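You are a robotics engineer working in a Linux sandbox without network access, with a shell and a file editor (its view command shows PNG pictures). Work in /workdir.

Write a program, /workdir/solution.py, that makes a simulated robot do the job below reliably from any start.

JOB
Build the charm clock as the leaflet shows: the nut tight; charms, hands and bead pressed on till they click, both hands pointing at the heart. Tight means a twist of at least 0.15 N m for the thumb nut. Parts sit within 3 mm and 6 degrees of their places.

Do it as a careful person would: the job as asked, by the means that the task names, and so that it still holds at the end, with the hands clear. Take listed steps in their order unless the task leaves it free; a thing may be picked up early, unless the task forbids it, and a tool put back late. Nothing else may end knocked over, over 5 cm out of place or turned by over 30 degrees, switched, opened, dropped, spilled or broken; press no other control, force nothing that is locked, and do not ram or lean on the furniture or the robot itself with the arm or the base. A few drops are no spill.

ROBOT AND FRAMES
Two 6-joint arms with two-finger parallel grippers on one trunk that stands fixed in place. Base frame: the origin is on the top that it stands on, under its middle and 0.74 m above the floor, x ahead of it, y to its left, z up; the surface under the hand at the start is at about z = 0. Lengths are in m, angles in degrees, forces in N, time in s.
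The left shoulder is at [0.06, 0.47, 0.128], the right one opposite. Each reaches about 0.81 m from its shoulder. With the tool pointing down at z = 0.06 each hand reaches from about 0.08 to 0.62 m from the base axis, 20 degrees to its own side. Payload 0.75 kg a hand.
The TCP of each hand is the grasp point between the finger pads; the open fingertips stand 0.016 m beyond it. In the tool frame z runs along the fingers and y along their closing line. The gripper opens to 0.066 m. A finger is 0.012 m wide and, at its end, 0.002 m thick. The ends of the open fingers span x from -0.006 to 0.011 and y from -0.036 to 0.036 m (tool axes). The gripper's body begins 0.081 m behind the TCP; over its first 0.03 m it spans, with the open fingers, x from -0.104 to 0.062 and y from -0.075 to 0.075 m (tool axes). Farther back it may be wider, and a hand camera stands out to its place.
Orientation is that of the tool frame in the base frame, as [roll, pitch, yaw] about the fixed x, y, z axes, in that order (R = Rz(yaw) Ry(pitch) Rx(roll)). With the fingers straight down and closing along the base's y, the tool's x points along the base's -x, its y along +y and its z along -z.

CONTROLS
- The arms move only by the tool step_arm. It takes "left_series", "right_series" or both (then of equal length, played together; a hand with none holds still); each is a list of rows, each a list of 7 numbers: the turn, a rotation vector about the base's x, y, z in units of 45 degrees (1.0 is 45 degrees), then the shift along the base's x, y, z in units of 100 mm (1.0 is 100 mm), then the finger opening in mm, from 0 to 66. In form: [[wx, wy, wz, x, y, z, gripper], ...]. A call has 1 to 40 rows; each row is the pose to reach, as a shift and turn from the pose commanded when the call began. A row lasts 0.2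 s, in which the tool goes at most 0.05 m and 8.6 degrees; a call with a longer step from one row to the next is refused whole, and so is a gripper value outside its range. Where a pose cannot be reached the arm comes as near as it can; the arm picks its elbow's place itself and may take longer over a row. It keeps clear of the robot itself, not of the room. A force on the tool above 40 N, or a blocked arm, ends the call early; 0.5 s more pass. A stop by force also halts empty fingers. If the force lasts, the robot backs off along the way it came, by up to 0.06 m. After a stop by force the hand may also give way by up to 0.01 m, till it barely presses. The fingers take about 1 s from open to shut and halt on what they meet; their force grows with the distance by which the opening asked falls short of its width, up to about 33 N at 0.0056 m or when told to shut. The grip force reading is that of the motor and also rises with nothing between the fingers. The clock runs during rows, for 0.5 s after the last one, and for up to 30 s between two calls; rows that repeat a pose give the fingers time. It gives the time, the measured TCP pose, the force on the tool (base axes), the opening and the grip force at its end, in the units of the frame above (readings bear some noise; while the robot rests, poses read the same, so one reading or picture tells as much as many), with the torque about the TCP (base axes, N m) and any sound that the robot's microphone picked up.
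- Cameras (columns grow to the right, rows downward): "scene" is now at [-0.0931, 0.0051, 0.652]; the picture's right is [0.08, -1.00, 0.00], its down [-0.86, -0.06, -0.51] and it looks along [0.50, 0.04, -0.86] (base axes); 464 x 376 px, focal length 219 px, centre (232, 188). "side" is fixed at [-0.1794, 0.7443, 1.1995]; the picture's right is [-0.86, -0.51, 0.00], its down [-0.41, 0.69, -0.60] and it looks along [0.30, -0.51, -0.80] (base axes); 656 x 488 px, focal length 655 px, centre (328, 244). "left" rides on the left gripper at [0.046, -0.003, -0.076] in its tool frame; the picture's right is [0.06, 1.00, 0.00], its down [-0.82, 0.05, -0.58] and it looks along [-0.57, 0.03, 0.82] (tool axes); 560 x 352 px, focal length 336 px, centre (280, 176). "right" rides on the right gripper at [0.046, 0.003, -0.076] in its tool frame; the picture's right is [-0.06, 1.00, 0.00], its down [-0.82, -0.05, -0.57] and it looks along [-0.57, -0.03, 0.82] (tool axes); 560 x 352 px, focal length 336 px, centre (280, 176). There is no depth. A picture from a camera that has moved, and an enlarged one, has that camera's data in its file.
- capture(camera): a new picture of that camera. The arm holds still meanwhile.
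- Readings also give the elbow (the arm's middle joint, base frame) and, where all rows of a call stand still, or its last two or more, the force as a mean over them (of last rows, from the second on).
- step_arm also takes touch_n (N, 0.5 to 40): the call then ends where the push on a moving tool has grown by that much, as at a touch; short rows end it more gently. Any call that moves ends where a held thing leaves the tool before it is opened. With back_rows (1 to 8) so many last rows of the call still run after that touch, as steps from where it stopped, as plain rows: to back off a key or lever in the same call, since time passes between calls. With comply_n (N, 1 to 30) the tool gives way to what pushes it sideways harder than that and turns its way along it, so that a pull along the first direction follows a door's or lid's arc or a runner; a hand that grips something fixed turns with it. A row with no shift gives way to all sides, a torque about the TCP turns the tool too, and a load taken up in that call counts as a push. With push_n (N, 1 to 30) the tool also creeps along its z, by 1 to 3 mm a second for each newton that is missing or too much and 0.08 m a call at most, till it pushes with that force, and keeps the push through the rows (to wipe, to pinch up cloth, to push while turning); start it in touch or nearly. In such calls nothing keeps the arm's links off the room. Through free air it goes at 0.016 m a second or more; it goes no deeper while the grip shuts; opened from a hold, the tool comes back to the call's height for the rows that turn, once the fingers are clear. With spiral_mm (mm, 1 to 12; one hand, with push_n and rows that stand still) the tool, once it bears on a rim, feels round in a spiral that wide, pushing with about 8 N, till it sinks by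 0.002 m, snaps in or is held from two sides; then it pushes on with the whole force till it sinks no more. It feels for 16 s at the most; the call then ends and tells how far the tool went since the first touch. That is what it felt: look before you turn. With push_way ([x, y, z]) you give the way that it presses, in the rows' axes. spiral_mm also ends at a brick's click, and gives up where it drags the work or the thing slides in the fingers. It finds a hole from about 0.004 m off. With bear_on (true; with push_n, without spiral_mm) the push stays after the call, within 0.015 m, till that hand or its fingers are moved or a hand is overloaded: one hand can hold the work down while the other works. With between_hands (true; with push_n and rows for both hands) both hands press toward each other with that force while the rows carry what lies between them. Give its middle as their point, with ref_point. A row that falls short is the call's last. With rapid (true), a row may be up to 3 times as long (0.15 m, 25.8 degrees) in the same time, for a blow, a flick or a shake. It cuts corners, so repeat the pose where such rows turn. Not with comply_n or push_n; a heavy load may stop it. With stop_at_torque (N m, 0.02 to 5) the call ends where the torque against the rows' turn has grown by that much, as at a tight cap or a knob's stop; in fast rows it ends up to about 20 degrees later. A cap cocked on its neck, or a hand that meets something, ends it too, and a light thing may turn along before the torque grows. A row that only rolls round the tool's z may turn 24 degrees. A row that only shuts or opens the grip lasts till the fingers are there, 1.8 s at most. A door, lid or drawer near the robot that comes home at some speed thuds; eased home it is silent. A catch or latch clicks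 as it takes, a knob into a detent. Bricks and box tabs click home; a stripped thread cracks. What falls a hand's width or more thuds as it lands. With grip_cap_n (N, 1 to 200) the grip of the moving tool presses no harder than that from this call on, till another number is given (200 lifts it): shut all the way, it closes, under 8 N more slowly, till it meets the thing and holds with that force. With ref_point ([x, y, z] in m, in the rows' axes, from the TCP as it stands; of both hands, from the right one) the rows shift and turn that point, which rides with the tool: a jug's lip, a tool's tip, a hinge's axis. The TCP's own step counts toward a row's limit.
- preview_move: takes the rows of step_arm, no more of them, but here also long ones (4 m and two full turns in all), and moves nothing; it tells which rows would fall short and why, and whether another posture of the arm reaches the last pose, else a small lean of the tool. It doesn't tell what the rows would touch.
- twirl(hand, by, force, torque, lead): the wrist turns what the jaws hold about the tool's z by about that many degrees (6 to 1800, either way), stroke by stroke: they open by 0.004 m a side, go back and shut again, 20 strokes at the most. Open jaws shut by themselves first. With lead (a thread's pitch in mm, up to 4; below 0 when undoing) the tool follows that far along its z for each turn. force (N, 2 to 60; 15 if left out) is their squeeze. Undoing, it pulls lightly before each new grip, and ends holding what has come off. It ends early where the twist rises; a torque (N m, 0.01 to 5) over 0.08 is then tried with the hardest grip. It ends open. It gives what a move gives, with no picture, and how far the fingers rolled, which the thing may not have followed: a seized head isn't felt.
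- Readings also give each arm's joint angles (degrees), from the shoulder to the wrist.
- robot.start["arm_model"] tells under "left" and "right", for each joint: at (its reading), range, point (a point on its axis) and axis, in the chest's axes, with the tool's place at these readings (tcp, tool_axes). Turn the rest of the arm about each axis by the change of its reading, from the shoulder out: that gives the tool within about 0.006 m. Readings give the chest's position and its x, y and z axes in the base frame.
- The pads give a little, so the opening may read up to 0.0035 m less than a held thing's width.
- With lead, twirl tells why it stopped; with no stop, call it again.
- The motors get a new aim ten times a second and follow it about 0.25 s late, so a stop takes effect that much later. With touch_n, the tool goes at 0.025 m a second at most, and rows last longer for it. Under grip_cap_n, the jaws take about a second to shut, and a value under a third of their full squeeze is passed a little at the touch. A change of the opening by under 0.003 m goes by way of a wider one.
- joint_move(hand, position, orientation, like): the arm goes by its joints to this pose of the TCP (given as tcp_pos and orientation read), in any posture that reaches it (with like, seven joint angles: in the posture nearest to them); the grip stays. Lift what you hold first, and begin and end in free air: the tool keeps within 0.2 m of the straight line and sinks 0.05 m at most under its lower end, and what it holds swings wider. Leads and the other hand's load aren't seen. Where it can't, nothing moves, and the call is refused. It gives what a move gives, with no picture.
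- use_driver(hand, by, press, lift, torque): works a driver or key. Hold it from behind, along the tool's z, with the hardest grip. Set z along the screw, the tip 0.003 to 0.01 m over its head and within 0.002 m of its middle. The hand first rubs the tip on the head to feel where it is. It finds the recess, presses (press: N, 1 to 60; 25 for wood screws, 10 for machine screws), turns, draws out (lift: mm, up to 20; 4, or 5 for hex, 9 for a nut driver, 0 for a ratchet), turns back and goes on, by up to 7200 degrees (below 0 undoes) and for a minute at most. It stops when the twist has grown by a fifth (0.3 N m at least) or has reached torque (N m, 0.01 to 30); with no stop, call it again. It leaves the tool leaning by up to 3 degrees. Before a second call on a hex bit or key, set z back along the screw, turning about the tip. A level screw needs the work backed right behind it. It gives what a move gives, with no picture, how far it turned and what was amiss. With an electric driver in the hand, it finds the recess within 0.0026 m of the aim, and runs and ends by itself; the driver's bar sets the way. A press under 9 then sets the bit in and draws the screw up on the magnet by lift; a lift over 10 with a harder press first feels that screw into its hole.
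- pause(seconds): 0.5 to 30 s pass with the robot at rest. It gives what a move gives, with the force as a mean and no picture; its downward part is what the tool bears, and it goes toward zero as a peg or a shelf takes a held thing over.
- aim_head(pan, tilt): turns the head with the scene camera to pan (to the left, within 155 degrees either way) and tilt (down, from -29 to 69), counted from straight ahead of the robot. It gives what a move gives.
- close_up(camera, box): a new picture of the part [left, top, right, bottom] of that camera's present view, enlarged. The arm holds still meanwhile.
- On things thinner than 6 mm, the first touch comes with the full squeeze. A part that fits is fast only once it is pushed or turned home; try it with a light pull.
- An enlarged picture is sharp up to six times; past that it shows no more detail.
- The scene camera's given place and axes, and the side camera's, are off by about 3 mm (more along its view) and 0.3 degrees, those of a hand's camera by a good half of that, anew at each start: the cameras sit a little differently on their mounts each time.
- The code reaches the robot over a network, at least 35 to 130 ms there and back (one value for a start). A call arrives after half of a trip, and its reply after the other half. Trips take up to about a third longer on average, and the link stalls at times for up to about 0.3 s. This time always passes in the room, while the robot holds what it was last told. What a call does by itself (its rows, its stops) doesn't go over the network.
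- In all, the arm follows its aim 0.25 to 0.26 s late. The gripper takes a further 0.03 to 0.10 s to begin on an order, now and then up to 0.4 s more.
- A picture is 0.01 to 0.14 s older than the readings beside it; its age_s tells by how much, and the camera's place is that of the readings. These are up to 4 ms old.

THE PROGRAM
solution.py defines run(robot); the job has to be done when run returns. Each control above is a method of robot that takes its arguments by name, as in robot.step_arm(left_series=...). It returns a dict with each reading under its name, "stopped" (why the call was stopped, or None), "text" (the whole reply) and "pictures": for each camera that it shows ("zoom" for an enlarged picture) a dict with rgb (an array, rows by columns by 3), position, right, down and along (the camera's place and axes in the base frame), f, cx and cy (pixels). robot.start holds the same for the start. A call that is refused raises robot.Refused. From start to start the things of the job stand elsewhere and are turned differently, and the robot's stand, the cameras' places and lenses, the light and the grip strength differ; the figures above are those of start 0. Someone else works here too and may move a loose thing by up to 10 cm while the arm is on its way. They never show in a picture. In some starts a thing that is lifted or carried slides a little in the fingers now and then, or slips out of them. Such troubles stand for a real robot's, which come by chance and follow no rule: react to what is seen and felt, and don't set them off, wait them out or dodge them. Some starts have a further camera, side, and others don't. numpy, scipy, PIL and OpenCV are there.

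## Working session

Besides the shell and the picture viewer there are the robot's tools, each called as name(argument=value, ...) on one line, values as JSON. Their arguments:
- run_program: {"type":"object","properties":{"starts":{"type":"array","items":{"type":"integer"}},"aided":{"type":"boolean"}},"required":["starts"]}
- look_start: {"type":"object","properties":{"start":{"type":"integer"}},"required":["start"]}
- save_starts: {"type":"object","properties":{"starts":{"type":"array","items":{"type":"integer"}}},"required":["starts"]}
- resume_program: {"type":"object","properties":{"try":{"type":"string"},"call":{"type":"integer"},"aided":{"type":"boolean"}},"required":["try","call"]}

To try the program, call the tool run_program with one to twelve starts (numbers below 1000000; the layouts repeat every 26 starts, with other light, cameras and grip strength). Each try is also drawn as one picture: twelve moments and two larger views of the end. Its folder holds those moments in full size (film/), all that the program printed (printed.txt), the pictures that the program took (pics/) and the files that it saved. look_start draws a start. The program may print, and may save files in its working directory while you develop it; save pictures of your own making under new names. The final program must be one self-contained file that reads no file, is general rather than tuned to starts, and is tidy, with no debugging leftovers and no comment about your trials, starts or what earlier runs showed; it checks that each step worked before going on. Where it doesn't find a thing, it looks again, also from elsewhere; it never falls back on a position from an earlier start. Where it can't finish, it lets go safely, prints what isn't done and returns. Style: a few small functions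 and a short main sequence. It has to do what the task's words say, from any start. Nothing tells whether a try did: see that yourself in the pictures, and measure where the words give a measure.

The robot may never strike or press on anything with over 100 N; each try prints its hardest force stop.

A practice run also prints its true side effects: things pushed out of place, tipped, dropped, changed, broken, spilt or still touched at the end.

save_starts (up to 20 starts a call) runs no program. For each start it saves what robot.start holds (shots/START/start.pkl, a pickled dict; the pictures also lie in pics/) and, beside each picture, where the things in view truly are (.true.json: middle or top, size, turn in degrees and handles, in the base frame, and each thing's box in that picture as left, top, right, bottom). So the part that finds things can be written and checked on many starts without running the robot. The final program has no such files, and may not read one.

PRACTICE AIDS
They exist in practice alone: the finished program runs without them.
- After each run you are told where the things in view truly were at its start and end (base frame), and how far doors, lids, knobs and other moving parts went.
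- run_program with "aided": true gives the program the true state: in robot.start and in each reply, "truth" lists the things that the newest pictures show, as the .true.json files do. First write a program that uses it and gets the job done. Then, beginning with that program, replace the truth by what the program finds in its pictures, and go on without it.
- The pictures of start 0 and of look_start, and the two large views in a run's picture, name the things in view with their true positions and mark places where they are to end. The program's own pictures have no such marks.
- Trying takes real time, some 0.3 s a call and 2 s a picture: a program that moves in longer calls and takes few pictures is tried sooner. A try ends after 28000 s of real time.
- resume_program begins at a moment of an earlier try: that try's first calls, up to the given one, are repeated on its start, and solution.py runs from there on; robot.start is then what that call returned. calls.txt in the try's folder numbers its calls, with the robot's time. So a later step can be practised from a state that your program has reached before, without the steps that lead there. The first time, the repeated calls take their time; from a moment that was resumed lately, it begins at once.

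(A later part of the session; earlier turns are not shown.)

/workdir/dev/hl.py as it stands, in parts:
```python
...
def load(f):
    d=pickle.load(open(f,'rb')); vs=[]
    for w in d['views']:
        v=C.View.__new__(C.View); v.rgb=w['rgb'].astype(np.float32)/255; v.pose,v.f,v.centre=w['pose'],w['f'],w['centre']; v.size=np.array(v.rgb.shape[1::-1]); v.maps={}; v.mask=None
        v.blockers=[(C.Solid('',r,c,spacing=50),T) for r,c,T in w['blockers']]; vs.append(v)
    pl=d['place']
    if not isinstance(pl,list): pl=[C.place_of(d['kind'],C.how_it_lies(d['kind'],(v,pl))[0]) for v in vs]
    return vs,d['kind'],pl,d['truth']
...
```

run_program(starts=[274,279,271,284,277,278,286,288,289,290,291,292], aided=true)

```text
start 274: the program ran to its end; ended at 343 s after 338 calls; force stops 0; side effects: none; picture: runs/047_start274/film.png
truly, at the start (base frame, m): clock case middle [0.256, 0.005, 0.037], turned -98.0 degrees; clock dial middle [0.127, 0.287, 0.014], turned -176.0 degrees; thumb nut middle [0.403, 0.013, 0.005], turned 147.0 degrees; flower charm middle [0.159, -0.194, 0.006], turned 98.0 degrees; star charm middle [0.053, -0.126, 0.006], turned 137.0 degrees; flower charm middle [0.219, -0.326, 0.006], turned 161.0 degrees; heart charm middle [0.154, -0.299, 0.006], turned 116.0 degrees; flower charm middle [0.12, -0.137, 0.006], turned -87.0 degrees; flower charm middle [0.225, -0.246, 0.006], turned -53.0 degrees; star charm middle [0.167, -0.247, 0.006], turned -1.0 degrees; flower charm middle [0.286, -0.441, 0.006], turned -134.0 degrees; flower charm middle [0.333, -0.171, 0.006], turned 77.0 degrees; star charm middle [0.305, -0.229, 0.006], turned 92.0 degrees; flower charm middle [0.327, -0.285, 0.006], turned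 -83.0 degrees; flower charm middle [0.442, -0.35, 0.006], turned 57.0 degrees; hour hand middle [0.1, 0.146, 0.005], turned -35.0 degrees
truly, at the end (base frame, m): clock case middle [0.254, 0.007, 0.037], turned -89.0 degrees; clock dial middle [0.254, 0.008, 0.032], turned -88.0 degrees; thumb nut middle [0.254, 0.007, 0.044], turned 114.0 degrees; flower charm middle [0.159, -0.194, 0.006], turned 98.0 degrees; star charm middle [0.053, -0.126, 0.006], turned 137.0 degrees; flower charm middle [0.219, -0.326, 0.006], turned 161.0 degrees; heart charm middle [0.154, -0.299, 0.006], turned 116.0 degrees; flower charm middle [0.12, -0.137, 0.006], turned -87.0 degrees; flower charm middle [0.225, -0.246, 0.006], turned -53.0 degrees; star charm middle [0.167, -0.247, 0.006], turned -1.0 degrees; flower charm middle [0.286, -0.441, 0.006], turned -134.0 degrees; flower charm middle [0.333, -0.171, 0.006], turned 77.0 degrees; star charm middle [0.305, -0.229, 0.006], turned 92.0 degrees; flower charm middle [0.327, -0.285, 0.006], turned -83.0 degrees; flower charm middle [0.442, -0.35, 0.006], turned 57.0 degrees; hour hand middle [0.273, 0.008, 0.055], turned -89.0 degrees
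The clock is built.

start 279: the program ran to its end; ended at 411 s after 369 calls; force stops 0; side effects: none; picture: runs/047_start279/film.png
truly, at the start (base frame, m): clock case middle [0.268, 0.018, 0.037], turned -91.0 degrees; clock dial middle [0.349, 0.412, 0.016], turned -168.0 degrees; thumb nut middle [0.273, 0.15, 0.005], turned -176.0 degrees; flower charm middle [0.117, 0.005, 0.006], turned 66.0 degrees; star charm middle [0.157, -0.139, 0.006], turned 103.0 degrees; flower charm middle [0.105, -0.26, 0.006], turned -151.0 degrees; heart charm middle [0.051, -0.285, 0.006], turned -48.0 degrees; flower charm middle [0.228, -0.124, 0.006], turned 88.0 degrees; flower charm middle [0.229, -0.186, 0.006], turned -33.0 degrees; star charm middle [0.373, -0.255, 0.006], turned 43.0 degrees; flower charm middle [0.086, -0.344, 0.006], turned -63.0 degrees; flower charm middle [0.305, -0.165, 0.006], turned 72.0 degrees; star charm middle [0.388, -0.129, 0.006], turned 144.0 degrees; flower charm middle [0.293, -0.266, 0.006], turned -161.0 degrees; flower charm middle [0.342, -0.357, 0.006], turned -175.0 degrees; hour hand middle [0.2, 0.194, 0.005], turned -32.0 degrees
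truly, at the end (base frame, m): clock case middle [0.263, 0.03, 0.037], turned -99.0 degrees; clock dial middle [0.263, 0.031, 0.032], turned -99.0 degrees; thumb nut middle [0.263, 0.03, 0.044], turned 149.0 degrees; flower charm middle [0.117, 0.005, 0.006], turned 66.0 degrees; star charm middle [0.157, -0.139, 0.006], turned 103.0 degrees; flower charm middle [0.105, -0.26, 0.006], turned -151.0 degrees; heart charm middle [0.051, -0.285, 0.006], turned -48.0 degrees; flower charm middle [0.228, -0.124, 0.006], turned 88.0 degrees; flower charm middle [0.229, -0.186, 0.006], turned -33.0 degrees; star charm middle [0.373, -0.255, 0.006], turned 43.0 degrees; flower charm middle [0.086, -0.344, 0.006], turned -63.0 degrees; flower charm middle [0.305, -0.165, 0.006], turned 72.0 degrees; star charm middle [0.388, -0.129, 0.006], turned 144.0 degrees; flower charm middle [0.293, -0.266, 0.006], turned -161.0 degrees; flower charm middle [0.342, -0.357, 0.006], turned -175.0 degrees; hour hand middle [0.282, 0.027, 0.055], turned -99.0 degrees
minute hand: the minute hand slipped out
The clock is built.

start 271: the program ran to its end; ended at 376 s after 333 calls; force stops 0; side effects: none; picture: runs/047_start271/film.png
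truly, at the start (base frame, m): clock case middle [0.335, -0.003, 0.037], turned -100.0 degrees; clock dial middle [0.244, 0.305, 0.014], turned -24.0 degrees; thumb nut middle [0.517, -0.105, 0.005], turned -151.0 degrees; flower charm middle [0.15, -0.087, 0.006], turned 84.0 degrees; star charm middle [0.27, -0.238, 0.006], turned 151.0 degrees; flower charm middle [0.163, -0.228, 0.006], turned 158.0 degrees; heart charm middle [0.209, -0.456, 0.006], turned -171.0 degrees; flower charm middle [0.312, -0.154, 0.006], turned -89.0 degrees; flower charm middle [0.214, -0.162, 0.006], turned -8.0 degrees; star charm middle [0.346, -0.342, 0.006], turned -111.0 degrees; flower charm middle [0.403, -0.471, 0.006], turned 149.0 degrees; flower charm middle [0.466, -0.248, 0.006], turned 74.0 degrees; star charm middle [0.566, -0.262, 0.006], turned 57.0 degrees; flower charm middle [0.406, -0.301, 0.006], turned -134.0 degrees; flower charm middle [0.45, -0.383, 0.006], turned 37.0 degrees; hour hand middle [0.214, 0.158, 0.005], turned 24.0 degrees
truly, at the end (base frame, m): clock case middle [0.32, 0.002, 0.037], turned -97.0 degrees; clock dial middle [0.319, 0.003, 0.032], turned -97.0 degrees; thumb nut middle [0.32, 0.002, 0.044], turned -141.0 degrees; flower charm middle [0.15, -0.087, 0.006], turned 84.0 degrees; star charm middle [0.27, -0.238, 0.006], turned 151.0 degrees; flower charm middle [0.163, -0.228, 0.006], turned 158.0 degrees; heart charm middle [0.209, -0.456, 0.006], turned -171.0 degrees; flower charm middle [0.312, -0.154, 0.006], turned -89.0 degrees; flower charm middle [0.214, -0.162, 0.006], turned -8.0 degrees; star charm middle [0.346, -0.342, 0.006], turned -111.0 degrees; flower charm middle [0.403, -0.471, 0.006], turned 149.0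 degrees; flower charm middle [0.466, -0.248, 0.006], turned 74.0 degrees; star charm middle [0.566, -0.262, 0.006], turned 57.0 degrees; flower charm middle [0.406, -0.301, 0.006], turned -134.0 degrees; flower charm middle [0.45, -0.383, 0.006], turned 37.0 degrees; hour hand middle [0.338, 0.0, 0.055], turned -98.0 degrees
bead: the bead is not where it was
The clock is built.

start 284: the program ran to its end; ended at 328 s after 296 calls; force stops 0; side effects: none; picture: runs/047_start284/film.png
truly, at the start (base frame, m): clock case middle [0.31, 0.071, 0.037], turned 88.0 degrees; clock dial middle [0.325, 0.422, 0.018], turned -59.0 degrees; thumb nut middle [0.467, 0.003, 0.005], turned -49.0 degrees; flower charm middle [0.133, -0.073, 0.006], turned 54.0 degrees; star charm middle [0.071, -0.064, 0.006], turned -14.0 degrees; flower charm middle [0.189, -0.229, 0.006], turned 7.0 degrees; heart charm middle [0.211, -0.41, 0.006], turned -17.0 degrees; flower charm middle [0.246, -0.112, 0.006], turned -78.0 degrees; flower charm middle [0.355, -0.217, 0.006], turned -30.0 degrees; star charm middle [0.412, -0.156, 0.006], turned -1.0 degrees; flower charm middle [0.32, -0.285, 0.006], turned 162.0 degrees; flower charm middle [0.271, -0.172, 0.006], turned 172.0 degrees; star charm middle [0.238, -0.237, 0.006], turned 179.0 degrees; flower charm middle [0.457, -0.276, 0.006], turned -175.0 degrees; flower charm middle [0.33, -0.394, 0.006], turned 157.0 degrees; hour hand middle [0.108, 0.184, 0.005], turned -4.0 degrees
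truly, at the end (base frame, m): clock case middle [0.304, 0.087, 0.037], turned 89.0 degrees; clock dial middle [0.304, 0.086, 0.032], turned 89.0 degrees; thumb nut middle [0.304, 0.087, 0.044], turned -82.0 degrees; flower charm middle [0.133, -0.073, 0.006], turned 54.0 degrees; star charm middle [0.071, -0.064, 0.006], turned -14.0 degrees; flower charm middle [0.189, -0.229, 0.006], turned 7.0 degrees; heart charm middle [0.211, -0.41, 0.006], turned -17.0 degrees; flower charm middle [0.246, -0.112, 0.006], turned -78.0 degrees; flower charm middle [0.355, -0.217, 0.006], turned -30.0 degrees; star charm middle [0.412, -0.156, 0.006], turned -1.0 degrees; flower charm middle [0.32, -0.285, 0.006], turned 162.0 degrees; flower charm middle [0.271, -0.172, 0.006], turned 172.0 degrees; star charm middle [0.238, -0.237, 0.006], turned 179.0 degrees; flower charm middle [0.457, -0.276, 0.006], turned -175.0 degrees; flower charm middle [0.33, -0.394, 0.006], turned 157.0 degrees; hour hand middle [0.285, 0.087, 0.055], turned 89.0 degrees
The clock is built.

start 277: the program ran to its end; ended at 307 s after 295 calls; force stops 0; side effects: none; picture: runs/047_start277/film.png
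truly, at the start (base frame, m): clock case middle [0.366, -0.049, 0.037], turned -88.0 degrees; clock dial middle [0.391, 0.29, 0.024], turned -115.0 degrees; thumb nut middle [0.189, 0.231, 0.005], turned -48.0 degrees; flower charm middle [0.147, -0.127, 0.006], turned 136.0 degrees; star charm middle [0.359, -0.317, 0.006], turned -59.0 degrees; flower charm middle [0.081, -0.255, 0.006], turned 160.0 degrees; heart charm middle [0.257, -0.244, 0.006], turned 28.0 degrees; flower charm middle [0.371, -0.255, 0.006], turned 2.0 degrees; flower charm middle [0.231, -0.122, 0.006], turned -88.0 degrees; star charm middle [0.18, -0.244, 0.006], turned 84.0 degrees; flower charm middle [0.208, -0.439, 0.006], turned -174.0 degrees; flower charm middle [0.407, -0.197, 0.006], turned 143.0 degrees; star charm middle [0.437, -0.259, 0.006], turned -162.0 degrees; flower charm middle [0.49, -0.33, 0.006], turned -129.0 degrees; flower charm middle [0.418, -0.374, 0.006], turned 76.0 degrees; hour hand middle [0.239, 0.108, 0.005], turned -37.0 degrees
truly, at the end (base frame, m): clock case middle [0.358, -0.058, 0.037], turned -86.0 degrees; clock dial middle [0.359, -0.058, 0.032], turned -86.0 degrees; thumb nut middle [0.358, -0.058, 0.044], turned -62.0 degrees; flower charm middle [0.147, -0.127, 0.006], turned 136.0 degrees; star charm middle [0.359, -0.317, 0.006], turned -59.0 degrees; flower charm middle [0.081, -0.255, 0.006], turned 160.0 degrees; heart charm middle [0.257, -0.244, 0.006], turned 28.0 degrees; flower charm middle [0.371, -0.255, 0.006], turned 2.0 degrees; flower charm middle [0.231, -0.122, 0.006], turned -88.0 degrees; star charm middle [0.18, -0.244, 0.006], turned 84.0 degrees; flower charm middle [0.208, -0.439, 0.006], turned -174.0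 degrees; flower charm middle [0.407, -0.197, 0.006], turned 143.0 degrees; star charm middle [0.437, -0.259, 0.006], turned -162.0 degrees; flower charm middle [0.49, -0.33, 0.006], turned -129.0 degrees; flower charm middle [0.418, -0.374, 0.006], turned 76.0 degrees; hour hand middle [0.377, -0.057, 0.055], turned -86.0 degrees
The clock is built.

start 278: the program ran to its end; ended at 342 s after 311 calls; force stops 0; side effects: none; picture: runs/047_start278/film.png
truly, at the start (base frame, m): clock case middle [0.183, 0.202, 0.037], turned -154.0 degrees; clock dial middle [0.297, 0.591, 0.016], turned -169.0 degrees; thumb nut middle [0.43, 0.29, 0.005], turned 151.0 degrees; flower charm middle [0.197, 0.006, 0.006], turned -127.0 degrees; star charm middle [0.226, -0.049, 0.006], turned -87.0 degrees; flower charm middle [0.116, -0.078, 0.006], turned -53.0 degrees; heart charm middle [0.26, -0.18, 0.006], turned 26.0 degrees; flower charm middle [0.455, 0.1, 0.006], turned 16.0 degrees; flower charm middle [0.328, -0.008, 0.006], turned -49.0 degrees; star charm middle [0.272, 0.015, 0.006], turned 8.0 degrees; flower charm middle [0.337, -0.142, 0.006], turned 12.0 degrees; flower charm middle [0.389, 0.108, 0.006], turned 143.0 degrees; star charm middle [0.423, -0.071, 0.006], turned 73.0 degrees; flower charm middle [0.5, -0.142, 0.006], turned 159.0 degrees; flower charm middle [0.574, -0.227, 0.006], turned -163.0 degrees; hour hand middle [0.379, 0.297, 0.005], turned -16.0 degrees
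truly, at the end (base frame, m): clock case middle [0.172, 0.226, 0.037], turned -154.0 degrees; clock dial middle [0.172, 0.226, 0.032], turned -154.0 degrees; thumb nut middle [0.172, 0.226, 0.044], turned 98.0 degrees; flower charm middle [0.197, 0.006, 0.006], turned -127.0 degrees; star charm middle [0.226, -0.049, 0.006], turned -87.0 degrees; flower charm middle [0.116, -0.078, 0.006], turned -53.0 degrees; heart charm middle [0.26, -0.18, 0.006], turned 26.0 degrees; flower charm middle [0.455, 0.1, 0.006], turned 16.0 degrees; flower charm middle [0.328, -0.008, 0.006], turned -49.0 degrees; star charm middle [0.272, 0.015, 0.006], turned 8.0 degrees; flower charm middle [0.337, -0.142, 0.006], turned 12.0 degrees; flower charm middle [0.389, 0.108, 0.006], turned 143.0 degrees; star charm middle [0.423, -0.071, 0.006], turned 73.0 degrees; flower charm middle [0.5, -0.142, 0.006], turned 159.0 degrees; flower charm middle [0.574, -0.227, 0.006], turned -163.0 degrees; hour hand middle [0.181, 0.209, 0.055], turned -154.0 degrees
hour hand: the hour hand slipped out
The clock is built.

start 286: the program ran to its end; ended at 322 s after 290 calls; force stops 0; side effects: none; picture: runs/047_start286/film.png
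truly, at the start (base frame, m): clock case middle [0.332, 0.007, 0.037], turned -88.0 degrees; clock dial middle [0.425, 0.399, 0.008], turned 109.0 degrees; thumb nut middle [0.11, 0.134, 0.005], turned 129.0 degrees; flower charm middle [0.274, -0.132, 0.006], turned -30.0 degrees; star charm middle [0.235, -0.249, 0.006], turned 113.0 degrees; flower charm middle [0.163, -0.308, 0.006], turned -154.0 degrees; heart charm middle [0.282, -0.312, 0.006], turned -57.0 degrees; flower charm middle [0.284, -0.189, 0.006], turned -45.0 degrees; flower charm middle [0.288, -0.255, 0.006], turned -20.0 degrees; star charm middle [0.364, -0.326, 0.006], turned 6.0 degrees; flower charm middle [0.29, -0.405, 0.006], turned 88.0 degrees; flower charm middle [0.344, -0.188, 0.006], turned -57.0 degrees; star charm middle [0.449, -0.269, 0.006], turned -176.0 degrees; flower charm middle [0.461, -0.342, 0.006], turned -176.0 degrees; flower charm middle [0.525, -0.309, 0.006], turned 111.0 degrees; hour hand middle [0.168, 0.091, 0.005], turned 10.0 degrees
truly, at the end (base frame, m): clock case middle [0.327, 0.013, 0.037], turned -80.0 degrees; clock dial middle [0.327, 0.014, 0.032], turned -80.0 degrees; thumb nut middle [0.327, 0.013, 0.044], turned 137.0 degrees; flower charm middle [0.274, -0.132, 0.006], turned -30.0 degrees; star charm middle [0.235, -0.249, 0.006], turned 113.0 degrees; flower charm middle [0.163, -0.308, 0.006], turned -154.0 degrees; heart charm middle [0.282, -0.312, 0.006], turned -57.0 degrees; flower charm middle [0.284, -0.189, 0.006], turned -45.0 degrees; flower charm middle [0.288, -0.255, 0.006], turned -20.0 degrees; star charm middle [0.364, -0.326, 0.006], turned 6.0 degrees; flower charm middle [0.29, -0.405, 0.006], turned 88.0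 degrees; flower charm middle [0.344, -0.188, 0.006], turned -57.0 degrees; star charm middle [0.449, -0.269, 0.006], turned -176.0 degrees; flower charm middle [0.461, -0.342, 0.006], turned -176.0 degrees; flower charm middle [0.525, -0.309, 0.006], turned 111.0 degrees; hour hand middle [0.346, 0.016, 0.055], turned -81.0 degrees
The clock is built.

start 288: the program ran to its end; ended at 337 s after 322 calls; force stops 0; side effects: none; picture: runs/047_start288/film.png
truly, at the start (base frame, m): clock case middle [0.343, -0.039, 0.037], turned -89.0 degrees; clock dial middle [0.265, 0.302, 0.016], turned 104.0 degrees; thumb nut middle [0.245, -0.267, 0.005], turned 166.0 degrees; flower charm middle [0.059, -0.177, 0.006], turned 87.0 degrees; star charm middle [0.108, -0.229, 0.006], turned 79.0 degrees; flower charm middle [0.062, -0.339, 0.006], turned 81.0 degrees; heart charm middle [0.337, -0.508, 0.006], turned -179.0 degrees; flower charm middle [0.291, -0.218, 0.006], turned -70.0 degrees; flower charm middle [0.309, -0.314, 0.006], turned -21.0 degrees; star charm middle [0.232, -0.33, 0.006], turned -67.0 degrees; flower charm middle [0.196, -0.414, 0.006], turned -62.0 degrees; flower charm middle [0.381, -0.219, 0.006], turned 20.0 degrees; star charm middle [0.222, -0.184, 0.006], turned 118.0 degrees; flower charm middle [0.383, -0.381, 0.006], turned -141.0 degrees; flower charm middle [0.38, -0.462, 0.006], turned -85.0 degrees; hour hand middle [0.172, 0.076, 0.005], turned 16.0 degrees
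truly, at the end (base frame, m): clock case middle [0.341, -0.044, 0.037], turned -82.0 degrees; clock dial middle [0.341, -0.043, 0.032], turned -82.0 degrees; thumb nut middle [0.341, -0.044, 0.044], turned 166.0 degrees; flower charm middle [0.059, -0.177, 0.006], turned 87.0 degrees; star charm middle [0.108, -0.229, 0.006], turned 79.0 degrees; flower charm middle [0.062, -0.339, 0.006], turned 81.0 degrees; heart charm middle [0.337, -0.508, 0.006], turned -179.0 degrees; flower charm middle [0.291, -0.218, 0.006], turned -70.0 degrees; flower charm middle [0.309, -0.314, 0.006], turned -21.0 degrees; star charm middle [0.232, -0.33, 0.006], turned -67.0 degrees; flower charm middle [0.196, -0.414, 0.006], turned -62.0 degrees; flower charm middle [0.381, -0.219, 0.006], turned 20.0 degrees; star charm middle [0.222, -0.184, 0.006], turned 118.0 degrees; flower charm middle [0.383, -0.381, 0.006], turned -141.0 degrees; flower charm middle [0.38, -0.462, 0.006], turned -85.0 degrees; hour hand middle [0.36, -0.041, 0.055], turned -82.0 degrees
dial: the dial is not where it was
The clock is built.

start 289: the program ran to its end; ended at 332 s after 301 calls; force stops 0; side effects: none; picture: runs/047_start289/film.png
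truly, at the start (base frame, m): clock case middle [0.205, -0.023, 0.037], turned -88.0 degrees; clock dial middle [0.343, 0.289, 0.02], turned 6.0 degrees; thumb nut middle [0.111, 0.172, 0.005], turned -151.0 degrees; flower charm middle [0.178, -0.199, 0.006], turned -17.0 degrees; star charm middle [0.18, -0.258, 0.006], turned -157.0 degrees; flower charm middle [0.099, -0.242, 0.006], turned 112.0 degrees; heart charm middle [0.172, -0.396, 0.006], turned 118.0 degrees; flower charm middle [0.255, -0.183, 0.006], turned 55.0 degrees; flower charm middle [0.261, -0.25, 0.006], turned -23.0 degrees; star charm middle [0.235, -0.31, 0.006], turned 84.0 degrees; flower charm middle [0.254, -0.367, 0.006], turned -180.0 degrees; flower charm middle [0.398, -0.172, 0.006], turned 125.0 degrees; star charm middle [0.316, -0.249, 0.006], turned 166.0 degrees; flower charm middle [0.396, -0.307, 0.006], turned -155.0 degrees; flower charm middle [0.299, -0.331, 0.006], turned -85.0 degrees; hour hand middle [0.17, 0.193, 0.005], turned -8.0 degrees
truly, at the end (base frame, m): clock case middle [0.202, -0.015, 0.037], turned -85.0 degrees; clock dial middle [0.202, -0.014, 0.032], turned -86.0 degrees; thumb nut middle [0.202, -0.015, 0.044], turned -155.0 degrees; flower charm middle [0.178, -0.199, 0.006], turned -17.0 degrees; star charm middle [0.18, -0.258, 0.006], turned -157.0 degrees; flower charm middle [0.099, -0.242, 0.006], turned 112.0 degrees; heart charm middle [0.172, -0.396, 0.006], turned 118.0 degrees; flower charm middle [0.255, -0.183, 0.006], turned 55.0 degrees; flower charm middle [0.261, -0.25, 0.006], turned -23.0 degrees; star charm middle [0.235, -0.31, 0.006], turned 84.0 degrees; flower charm middle [0.254, -0.367, 0.006], turned -180.0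 degrees; flower charm middle [0.398, -0.172, 0.006], turned 125.0 degrees; star charm middle [0.316, -0.249, 0.006], turned 166.0 degrees; flower charm middle [0.396, -0.307, 0.006], turned -155.0 degrees; flower charm middle [0.299, -0.331, 0.006], turned -85.0 degrees; hour hand middle [0.221, -0.014, 0.055], turned -87.0 degrees
The clock is built.

start 290: the program ran to its end; ended at 330 s after 307 calls; force stops 0; side effects: none; picture: runs/047_start290/film.png
truly, at the start (base frame, m): clock case middle [0.336, 0.018, 0.037], turned -86.0 degrees; clock dial middle [0.49, 0.285, 0.024], turned 132.0 degrees; thumb nut middle [0.254, 0.157, 0.005], turned 71.0 degrees; flower charm middle [0.12, -0.207, 0.006], turned -135.0 degrees; star charm middle [0.253, -0.252, 0.006], turned 109.0 degrees; flower charm middle [0.179, -0.219, 0.006], turned 24.0 degrees; heart charm middle [0.282, -0.337, 0.006], turned 82.0 degrees; flower charm middle [0.425, -0.235, 0.006], turned -71.0 degrees; flower charm middle [0.215, -0.132, 0.006], turned -53.0 degrees; star charm middle [0.42, -0.363, 0.006], turned -65.0 degrees; flower charm middle [0.314, -0.415, 0.006], turned 157.0 degrees; flower charm middle [0.494, -0.158, 0.006], turned 8.0 degrees; star charm middle [0.303, -0.159, 0.006], turned 2.0 degrees; flower charm middle [0.363, -0.255, 0.006], turned 46.0 degrees; flower charm middle [0.482, -0.379, 0.006], turned 34.0 degrees; hour hand middle [0.273, 0.223, 0.005], turned 32.0 degrees
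truly, at the end (base frame, m): clock case middle [0.33, 0.026, 0.037], turned -85.0 degrees; clock dial middle [0.33, 0.026, 0.032], turned -85.0 degrees; thumb nut middle [0.33, 0.026, 0.044], turned 52.0 degrees; flower charm middle [0.12, -0.207, 0.006], turned -135.0 degrees; star charm middle [0.253, -0.252, 0.006], turned 109.0 degrees; flower charm middle [0.179, -0.219, 0.006], turned 24.0 degrees; heart charm middle [0.282, -0.337, 0.006], turned 82.0 degrees; flower charm middle [0.425, -0.235, 0.006], turned -71.0 degrees; flower charm middle [0.215, -0.132, 0.006], turned -53.0 degrees; star charm middle [0.42, -0.363, 0.006], turned -65.0 degrees; flower charm middle [0.314, -0.415, 0.006], turned 157.0 degrees; flower charm middle [0.494, -0.158, 0.006], turned 8.0 degrees; star charm middle [0.303, -0.159, 0.006], turned 2.0 degrees; flower charm middle [0.363, -0.255, 0.006], turned 46.0 degrees; flower charm middle [0.482, -0.379, 0.006], turned 34.0 degrees; hour hand middle [0.349, 0.027, 0.055], turned -85.0 degrees
The clock is built.

start 291: the program ran to its end; ended at 360 s after 339 calls; force stops 0; side effects: none; picture: runs/047_start291/film.png
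truly, at the start (base frame, m): clock case middle [0.339, -0.013, 0.037], turned -91.0 degrees; clock dial middle [0.291, 0.347, 0.017], turned 84.0 degrees; thumb nut middle [0.177, 0.126, 0.005], turned -35.0 degrees; flower charm middle [0.27, -0.159, 0.006], turned -154.0 degrees; star charm middle [0.113, -0.16, 0.006], turned 12.0 degrees; flower charm middle [0.209, -0.247, 0.006], turned -119.0 degrees; heart charm middle [0.174, -0.427, 0.006], turned -174.0 degrees; flower charm middle [0.362, -0.191, 0.006], turned -136.0 degrees; flower charm middle [0.279, -0.262, 0.006], turned -65.0 degrees; star charm middle [0.331, -0.35, 0.006], turned -29.0 degrees; flower charm middle [0.277, -0.382, 0.006], turned 45.0 degrees; flower charm middle [0.436, -0.2, 0.006], turned 99.0 degrees; star charm middle [0.432, -0.258, 0.006], turned 168.0 degrees; flower charm middle [0.389, -0.337, 0.006], turned 51.0 degrees; flower charm middle [0.326, -0.46, 0.006], turned 131.0 degrees; hour hand middle [0.225, 0.252, 0.005], turned -30.0 degrees
truly, at the end (base frame, m): clock case middle [0.335, -0.014, 0.037], turned -80.0 degrees; clock dial middle [0.335, -0.014, 0.032], turned -81.0 degrees; thumb nut middle [0.335, -0.014, 0.044], turned -15.0 degrees; flower charm middle [0.27, -0.159, 0.006], turned -154.0 degrees; star charm middle [0.113, -0.16, 0.006], turned 12.0 degrees; flower charm middle [0.209, -0.247, 0.006], turned -119.0 degrees; heart charm middle [0.174, -0.427, 0.006], turned -174.0 degrees; flower charm middle [0.362, -0.191, 0.006], turned -136.0 degrees; flower charm middle [0.279, -0.262, 0.006], turned -65.0 degrees; star charm middle [0.331, -0.35, 0.006], turned -29.0 degrees; flower charm middle [0.277, -0.382, 0.006], turned 45.0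 degrees; flower charm middle [0.436, -0.2, 0.006], turned 99.0 degrees; star charm middle [0.432, -0.258, 0.006], turned 168.0 degrees; flower charm middle [0.389, -0.337, 0.006], turned 51.0 degrees; flower charm middle [0.326, -0.46, 0.006], turned 131.0 degrees; hour hand middle [0.354, -0.012, 0.055], turned -82.0 degrees
hour hand: the hour hand is not where it was
The clock is built.

start 292: the program ran to its end; ended at 317 s after 295 calls; force stops 0; side effects: none; picture: runs/047_start292/film.png
truly, at the start (base frame, m): clock case middle [0.343, -0.015, 0.037], turned -95.0 degrees; clock dial middle [0.435, 0.365, 0.02], turned 63.0 degrees; thumb nut middle [0.489, 0.101, 0.005], turned 152.0 degrees; flower charm middle [0.213, -0.274, 0.006], turned -39.0 degrees; star charm middle [0.124, -0.175, 0.006], turned -39.0 degrees; flower charm middle [0.152, -0.278, 0.006], turned 111.0 degrees; heart charm middle [0.188, -0.484, 0.006], turned -64.0 degrees; flower charm middle [0.267, -0.217, 0.006], turned 168.0 degrees; flower charm middle [0.36, -0.218, 0.006], turned 36.0 degrees; star charm middle [0.288, -0.283, 0.006], turned 23.0 degrees; flower charm middle [0.221, -0.412, 0.006], turned -148.0 degrees; flower charm middle [0.455, -0.229, 0.006], turned 112.0 degrees; star charm middle [0.35, -0.304, 0.006], turned -180.0 degrees; flower charm middle [0.339, -0.389, 0.006], turned -95.0 degrees; flower charm middle [0.404, -0.368, 0.006], turned -61.0 degrees; hour hand middle [0.194, 0.191, 0.005], turned 31.0 degrees
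truly, at the end (base frame, m): clock case middle [0.343, -0.024, 0.037], turned -87.0 degrees; clock dial middle [0.344, -0.024, 0.032], turned -87.0 degrees; thumb nut middle [0.343, -0.024, 0.044], turned 121.0 degrees; flower charm middle [0.213, -0.274, 0.006], turned -39.0 degrees; star charm middle [0.124, -0.175, 0.006], turned -39.0 degrees; flower charm middle [0.152, -0.278, 0.006], turned 111.0 degrees; heart charm middle [0.188, -0.484, 0.006], turned -64.0 degrees; flower charm middle [0.267, -0.217, 0.006], turned 168.0 degrees; flower charm middle [0.36, -0.218, 0.006], turned 36.0 degrees; star charm middle [0.288, -0.283, 0.006], turned 23.0 degrees; flower charm middle [0.221, -0.412, 0.006], turned -148.0 degrees; flower charm middle [0.455, -0.229, 0.006], turned 112.0 degrees; star charm middle [0.35, -0.304, 0.006], turned -180.0 degrees; flower charm middle [0.339, -0.389, 0.006], turned -95.0 degrees; flower charm middle [0.404, -0.368, 0.006], turned -61.0 degrees; hour hand middle [0.362, -0.023, 0.055], turned -87.0 degrees
The clock is built.
```

```bash
cd /workdir; cat > dev/hb.py <<'E'
import glob,re,pickle,sys
for d in sorted(glob.glob(f'/workdir/runs/{sys.argv[1]}*')):
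    t=open(d+'/out.txt').read().split('\n'); L={e[0]:e for e in pickle.load(open(d+'/log.pkl','rb'))}
    cur=None;o=[]
    for l in t:
        m=re.search(r'STEP (.*) real',l)
        if m: cur=m.group(1)
        if 'PICK' in l: side=l.split(' cost')[0].split()[-1]
        if cur in('dial','nut','bead','minute hand','hour hand'):
            if 'lowered to' in l: o.append(cur[:3]+' '+re.search(r'\[(.*?)\]',l.split('lowered to')[1]).group(1).split()[-1])
            if 'SPIRAL' in l:
                n=int(l[1:].split('|')[0]); o.append(f"S{(L[n][3][side+'_tcp_pos'][2]-L[n-1][4][side+'_tcp_pos'][2])*1000:.1f}"+('*' if 'snap' in l else ''))
    print(d[-3:],' '.join(o))
E
python3 dev/hb.py 047; for d in runs/047*; do grep "held bead" $d/out.txt | head -1 | cut -c1-100; done;  grep -h "find_clock" runs/047*/out.txt | grep "^\[[0-9]|" | cut -c1-60
```

```text
271 dia 0.8 nut -8.8 S-6.4 hou -0.2 min -0.6 bea -4.4 S-4.6*
274 dia 0.6 nut -4.9 hou -0.0 min -1.1 bea -4.7 S-4.7*
277 dia 0.2 nut -5.8 hou 0.6 min -0.8 bea -3.7 S-4.8*
278 dia 1.2 nut -4.5 hou 0.8 min 0.6 bea -3.8 S-5.1*
279 dia 1.3 nut -6.0 hou -1.1 min 1.3 min -3.0 bea -0.7
284 dia 0.2 nut -7.3 S-2.1 hou 0.0 min -0.4 bea 0.9
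286 dia 0.3 nut -5.7 hou -0.1 min -14.0 S-14.2 min -0.0 bea 0.4
288 dia 0.6 nut -5.7 hou 0.1 min -0.8 bea -3.7 S-4.7*
289 dia -0.0 nut -6.0 hou -0.7 min -14.2 S-14.2* bea -0.1
290 dia 0.9 nut -4.9 hou 0.1 min -0.7 bea 0.1
291 dia 0.5 nut -5.2 hou 0.8 min -1.2 bea 0.0
292 dia 0.1 nut -5.9 hou -0.7 min -0.2 bea -4.7 S-4.5*
[317|357s]  held bead [ 2.4 -0.1 20.5] d [-0.6 -0.1  2.0] [ 0.0 -0.4 -0.0] share 1.00 
[314|316s]  held bead [ 0.8 -0.1 20.1] d [-1.2 -0.1  2.3] [-0.1 -0.5  0.1] share 0.98 SLID
[279|290s]  held bead [ 2.6 -0.1 18.9] d [-0.6 -0.1  0.4] [ 0.1 -0.0 -0.0] share 0.86 
[291|324s]  held bead [ 2.2  0.2 22.4] d [-2.9  0.2  5.4] [0.0 0.6 0.0] share 0.78 SLID
[354|396s]  held bead [ 2.6 -0.0 20.4] d [-1.2 -0.0  1.9] [ 0.1 -0.7  0.1] share 1.00 
[281|315s]  held bead [ 4.8  0.0 22.7] d [-1.7  0.0  2.9] [ 0.2  0.3 -0.1] share 1.00 SLID
[275|308s]  held bead [ 4.5 -0.1 18.0] d [-0.5 -0.1  1.8] [ 0.0 -0.5 -0.0] share 1.00 
[307|322s]  held bead [ 4.3 -0.1 18.9] d [ 0.1 -0.1 -0.8] [-0.1  0.2  0.0] share 1.00 
[285|315s]  held bead [ 3.5  0.0 18.7] d [-1.7  0.0  2.4] [-0.1 -0.7  0.0] share 0.92 SLID
[291|316s]  held bead [ 1.3 -0.1 19.8] d [-1.6 -0.1  2.9] [ 0.0 -0.6 -0.0] share 1.00 SLID
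[324|346s]  held bead [ 1.8 -0.1 20.2] d [-1.1 -0.1  2.4] [ 0.0 -0.7  0.0] share 1.00 SLID
[280|300s]  held bead [ 2.2 -0.2 23.2] d [-1.7 -0.2  2.7] [-0.0 -0.8 -0.0] share 1.00 SLID
[8|6s] find_clock [336.3  -6.4   2.2] y-10.6 t0.0 leaflet [5
[8|6s] find_clock [251.7  12.0   2.4] y-7.7 t0.0 leaflet [47
[8|6s] find_clock [366.5 -46.2   3.0] y2.2 t0.0 leaflet [575
[8|4s] find_clock [180.6 203.9   0.4] y-64.4 t0.0 leaflet [5
[8|6s] find_clock [276.6  20.3   6.9] y-1.2 t0.0 leaflet [ 4
[8|6s] find_clock [307.9  76.0   5.1] y177.7 t0.0 leaflet [5
[8|6s] find_clock [332.4   7.9   2.4] y1.5 t0.0 leaflet [540
[8|6s] find_clock [342.8 -38.7   4.5] y1.2 t0.0 leaflet [ 50
[8|6s] find_clock [200.0 -20.0  -3.9] y1.9 t0.0 leaflet [455
[8|6s] find_clock [335.4  19.2   0.7] y4.6 t0.0 leaflet [ 55
[8|6s] find_clock [345.5 -10.3   0.7] y-1.1 t0.0 leaflet [54
[8|6s] find_clock [344.7 -18.5   1.2] y-5.0 t0.0 leaflet [ 5
```

```bash
cd /workdir && cat use.sh && cat solution.py && wc -l src/*.py && cat dev/build.py && ls runs | tail -15
```

```text
#!/bin/bash
echo "import sys; sys.path.insert(0,'/workdir/dev')" > /workdir/solution.py; cat /workdir/dev/$1.py >> /workdir/solution.py; date
import sys; sys.path.insert(0,'/workdir/dev')
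from rig import *
@guarded
def run(robot):
    C.STEPS[2:14]=[]
    C.run(robot)
   93 src/a_geometry.py
  113 src/b_models.py
  196 src/c_vision.py
  216 src/d_finding.py
  229 src/e_robot.py
  132 src/f_planning.py
  182 src/g_bench.py
  458 src/h_steps.py
  126 src/i_main.py
 1745 total
import glob
s=''.join(open(f).read() for f in sorted(glob.glob('/workdir/src/[a-z]_*.py')))
open('/workdir/dev/clock.py','w').write(s.rstrip()+'\n')
046_start279
046_start281
046_start284
047_start271
047_start274
047_start277
047_start278
047_start279
047_start284
047_start286
047_start288
047_start289
047_start290
047_start291
047_start292
```

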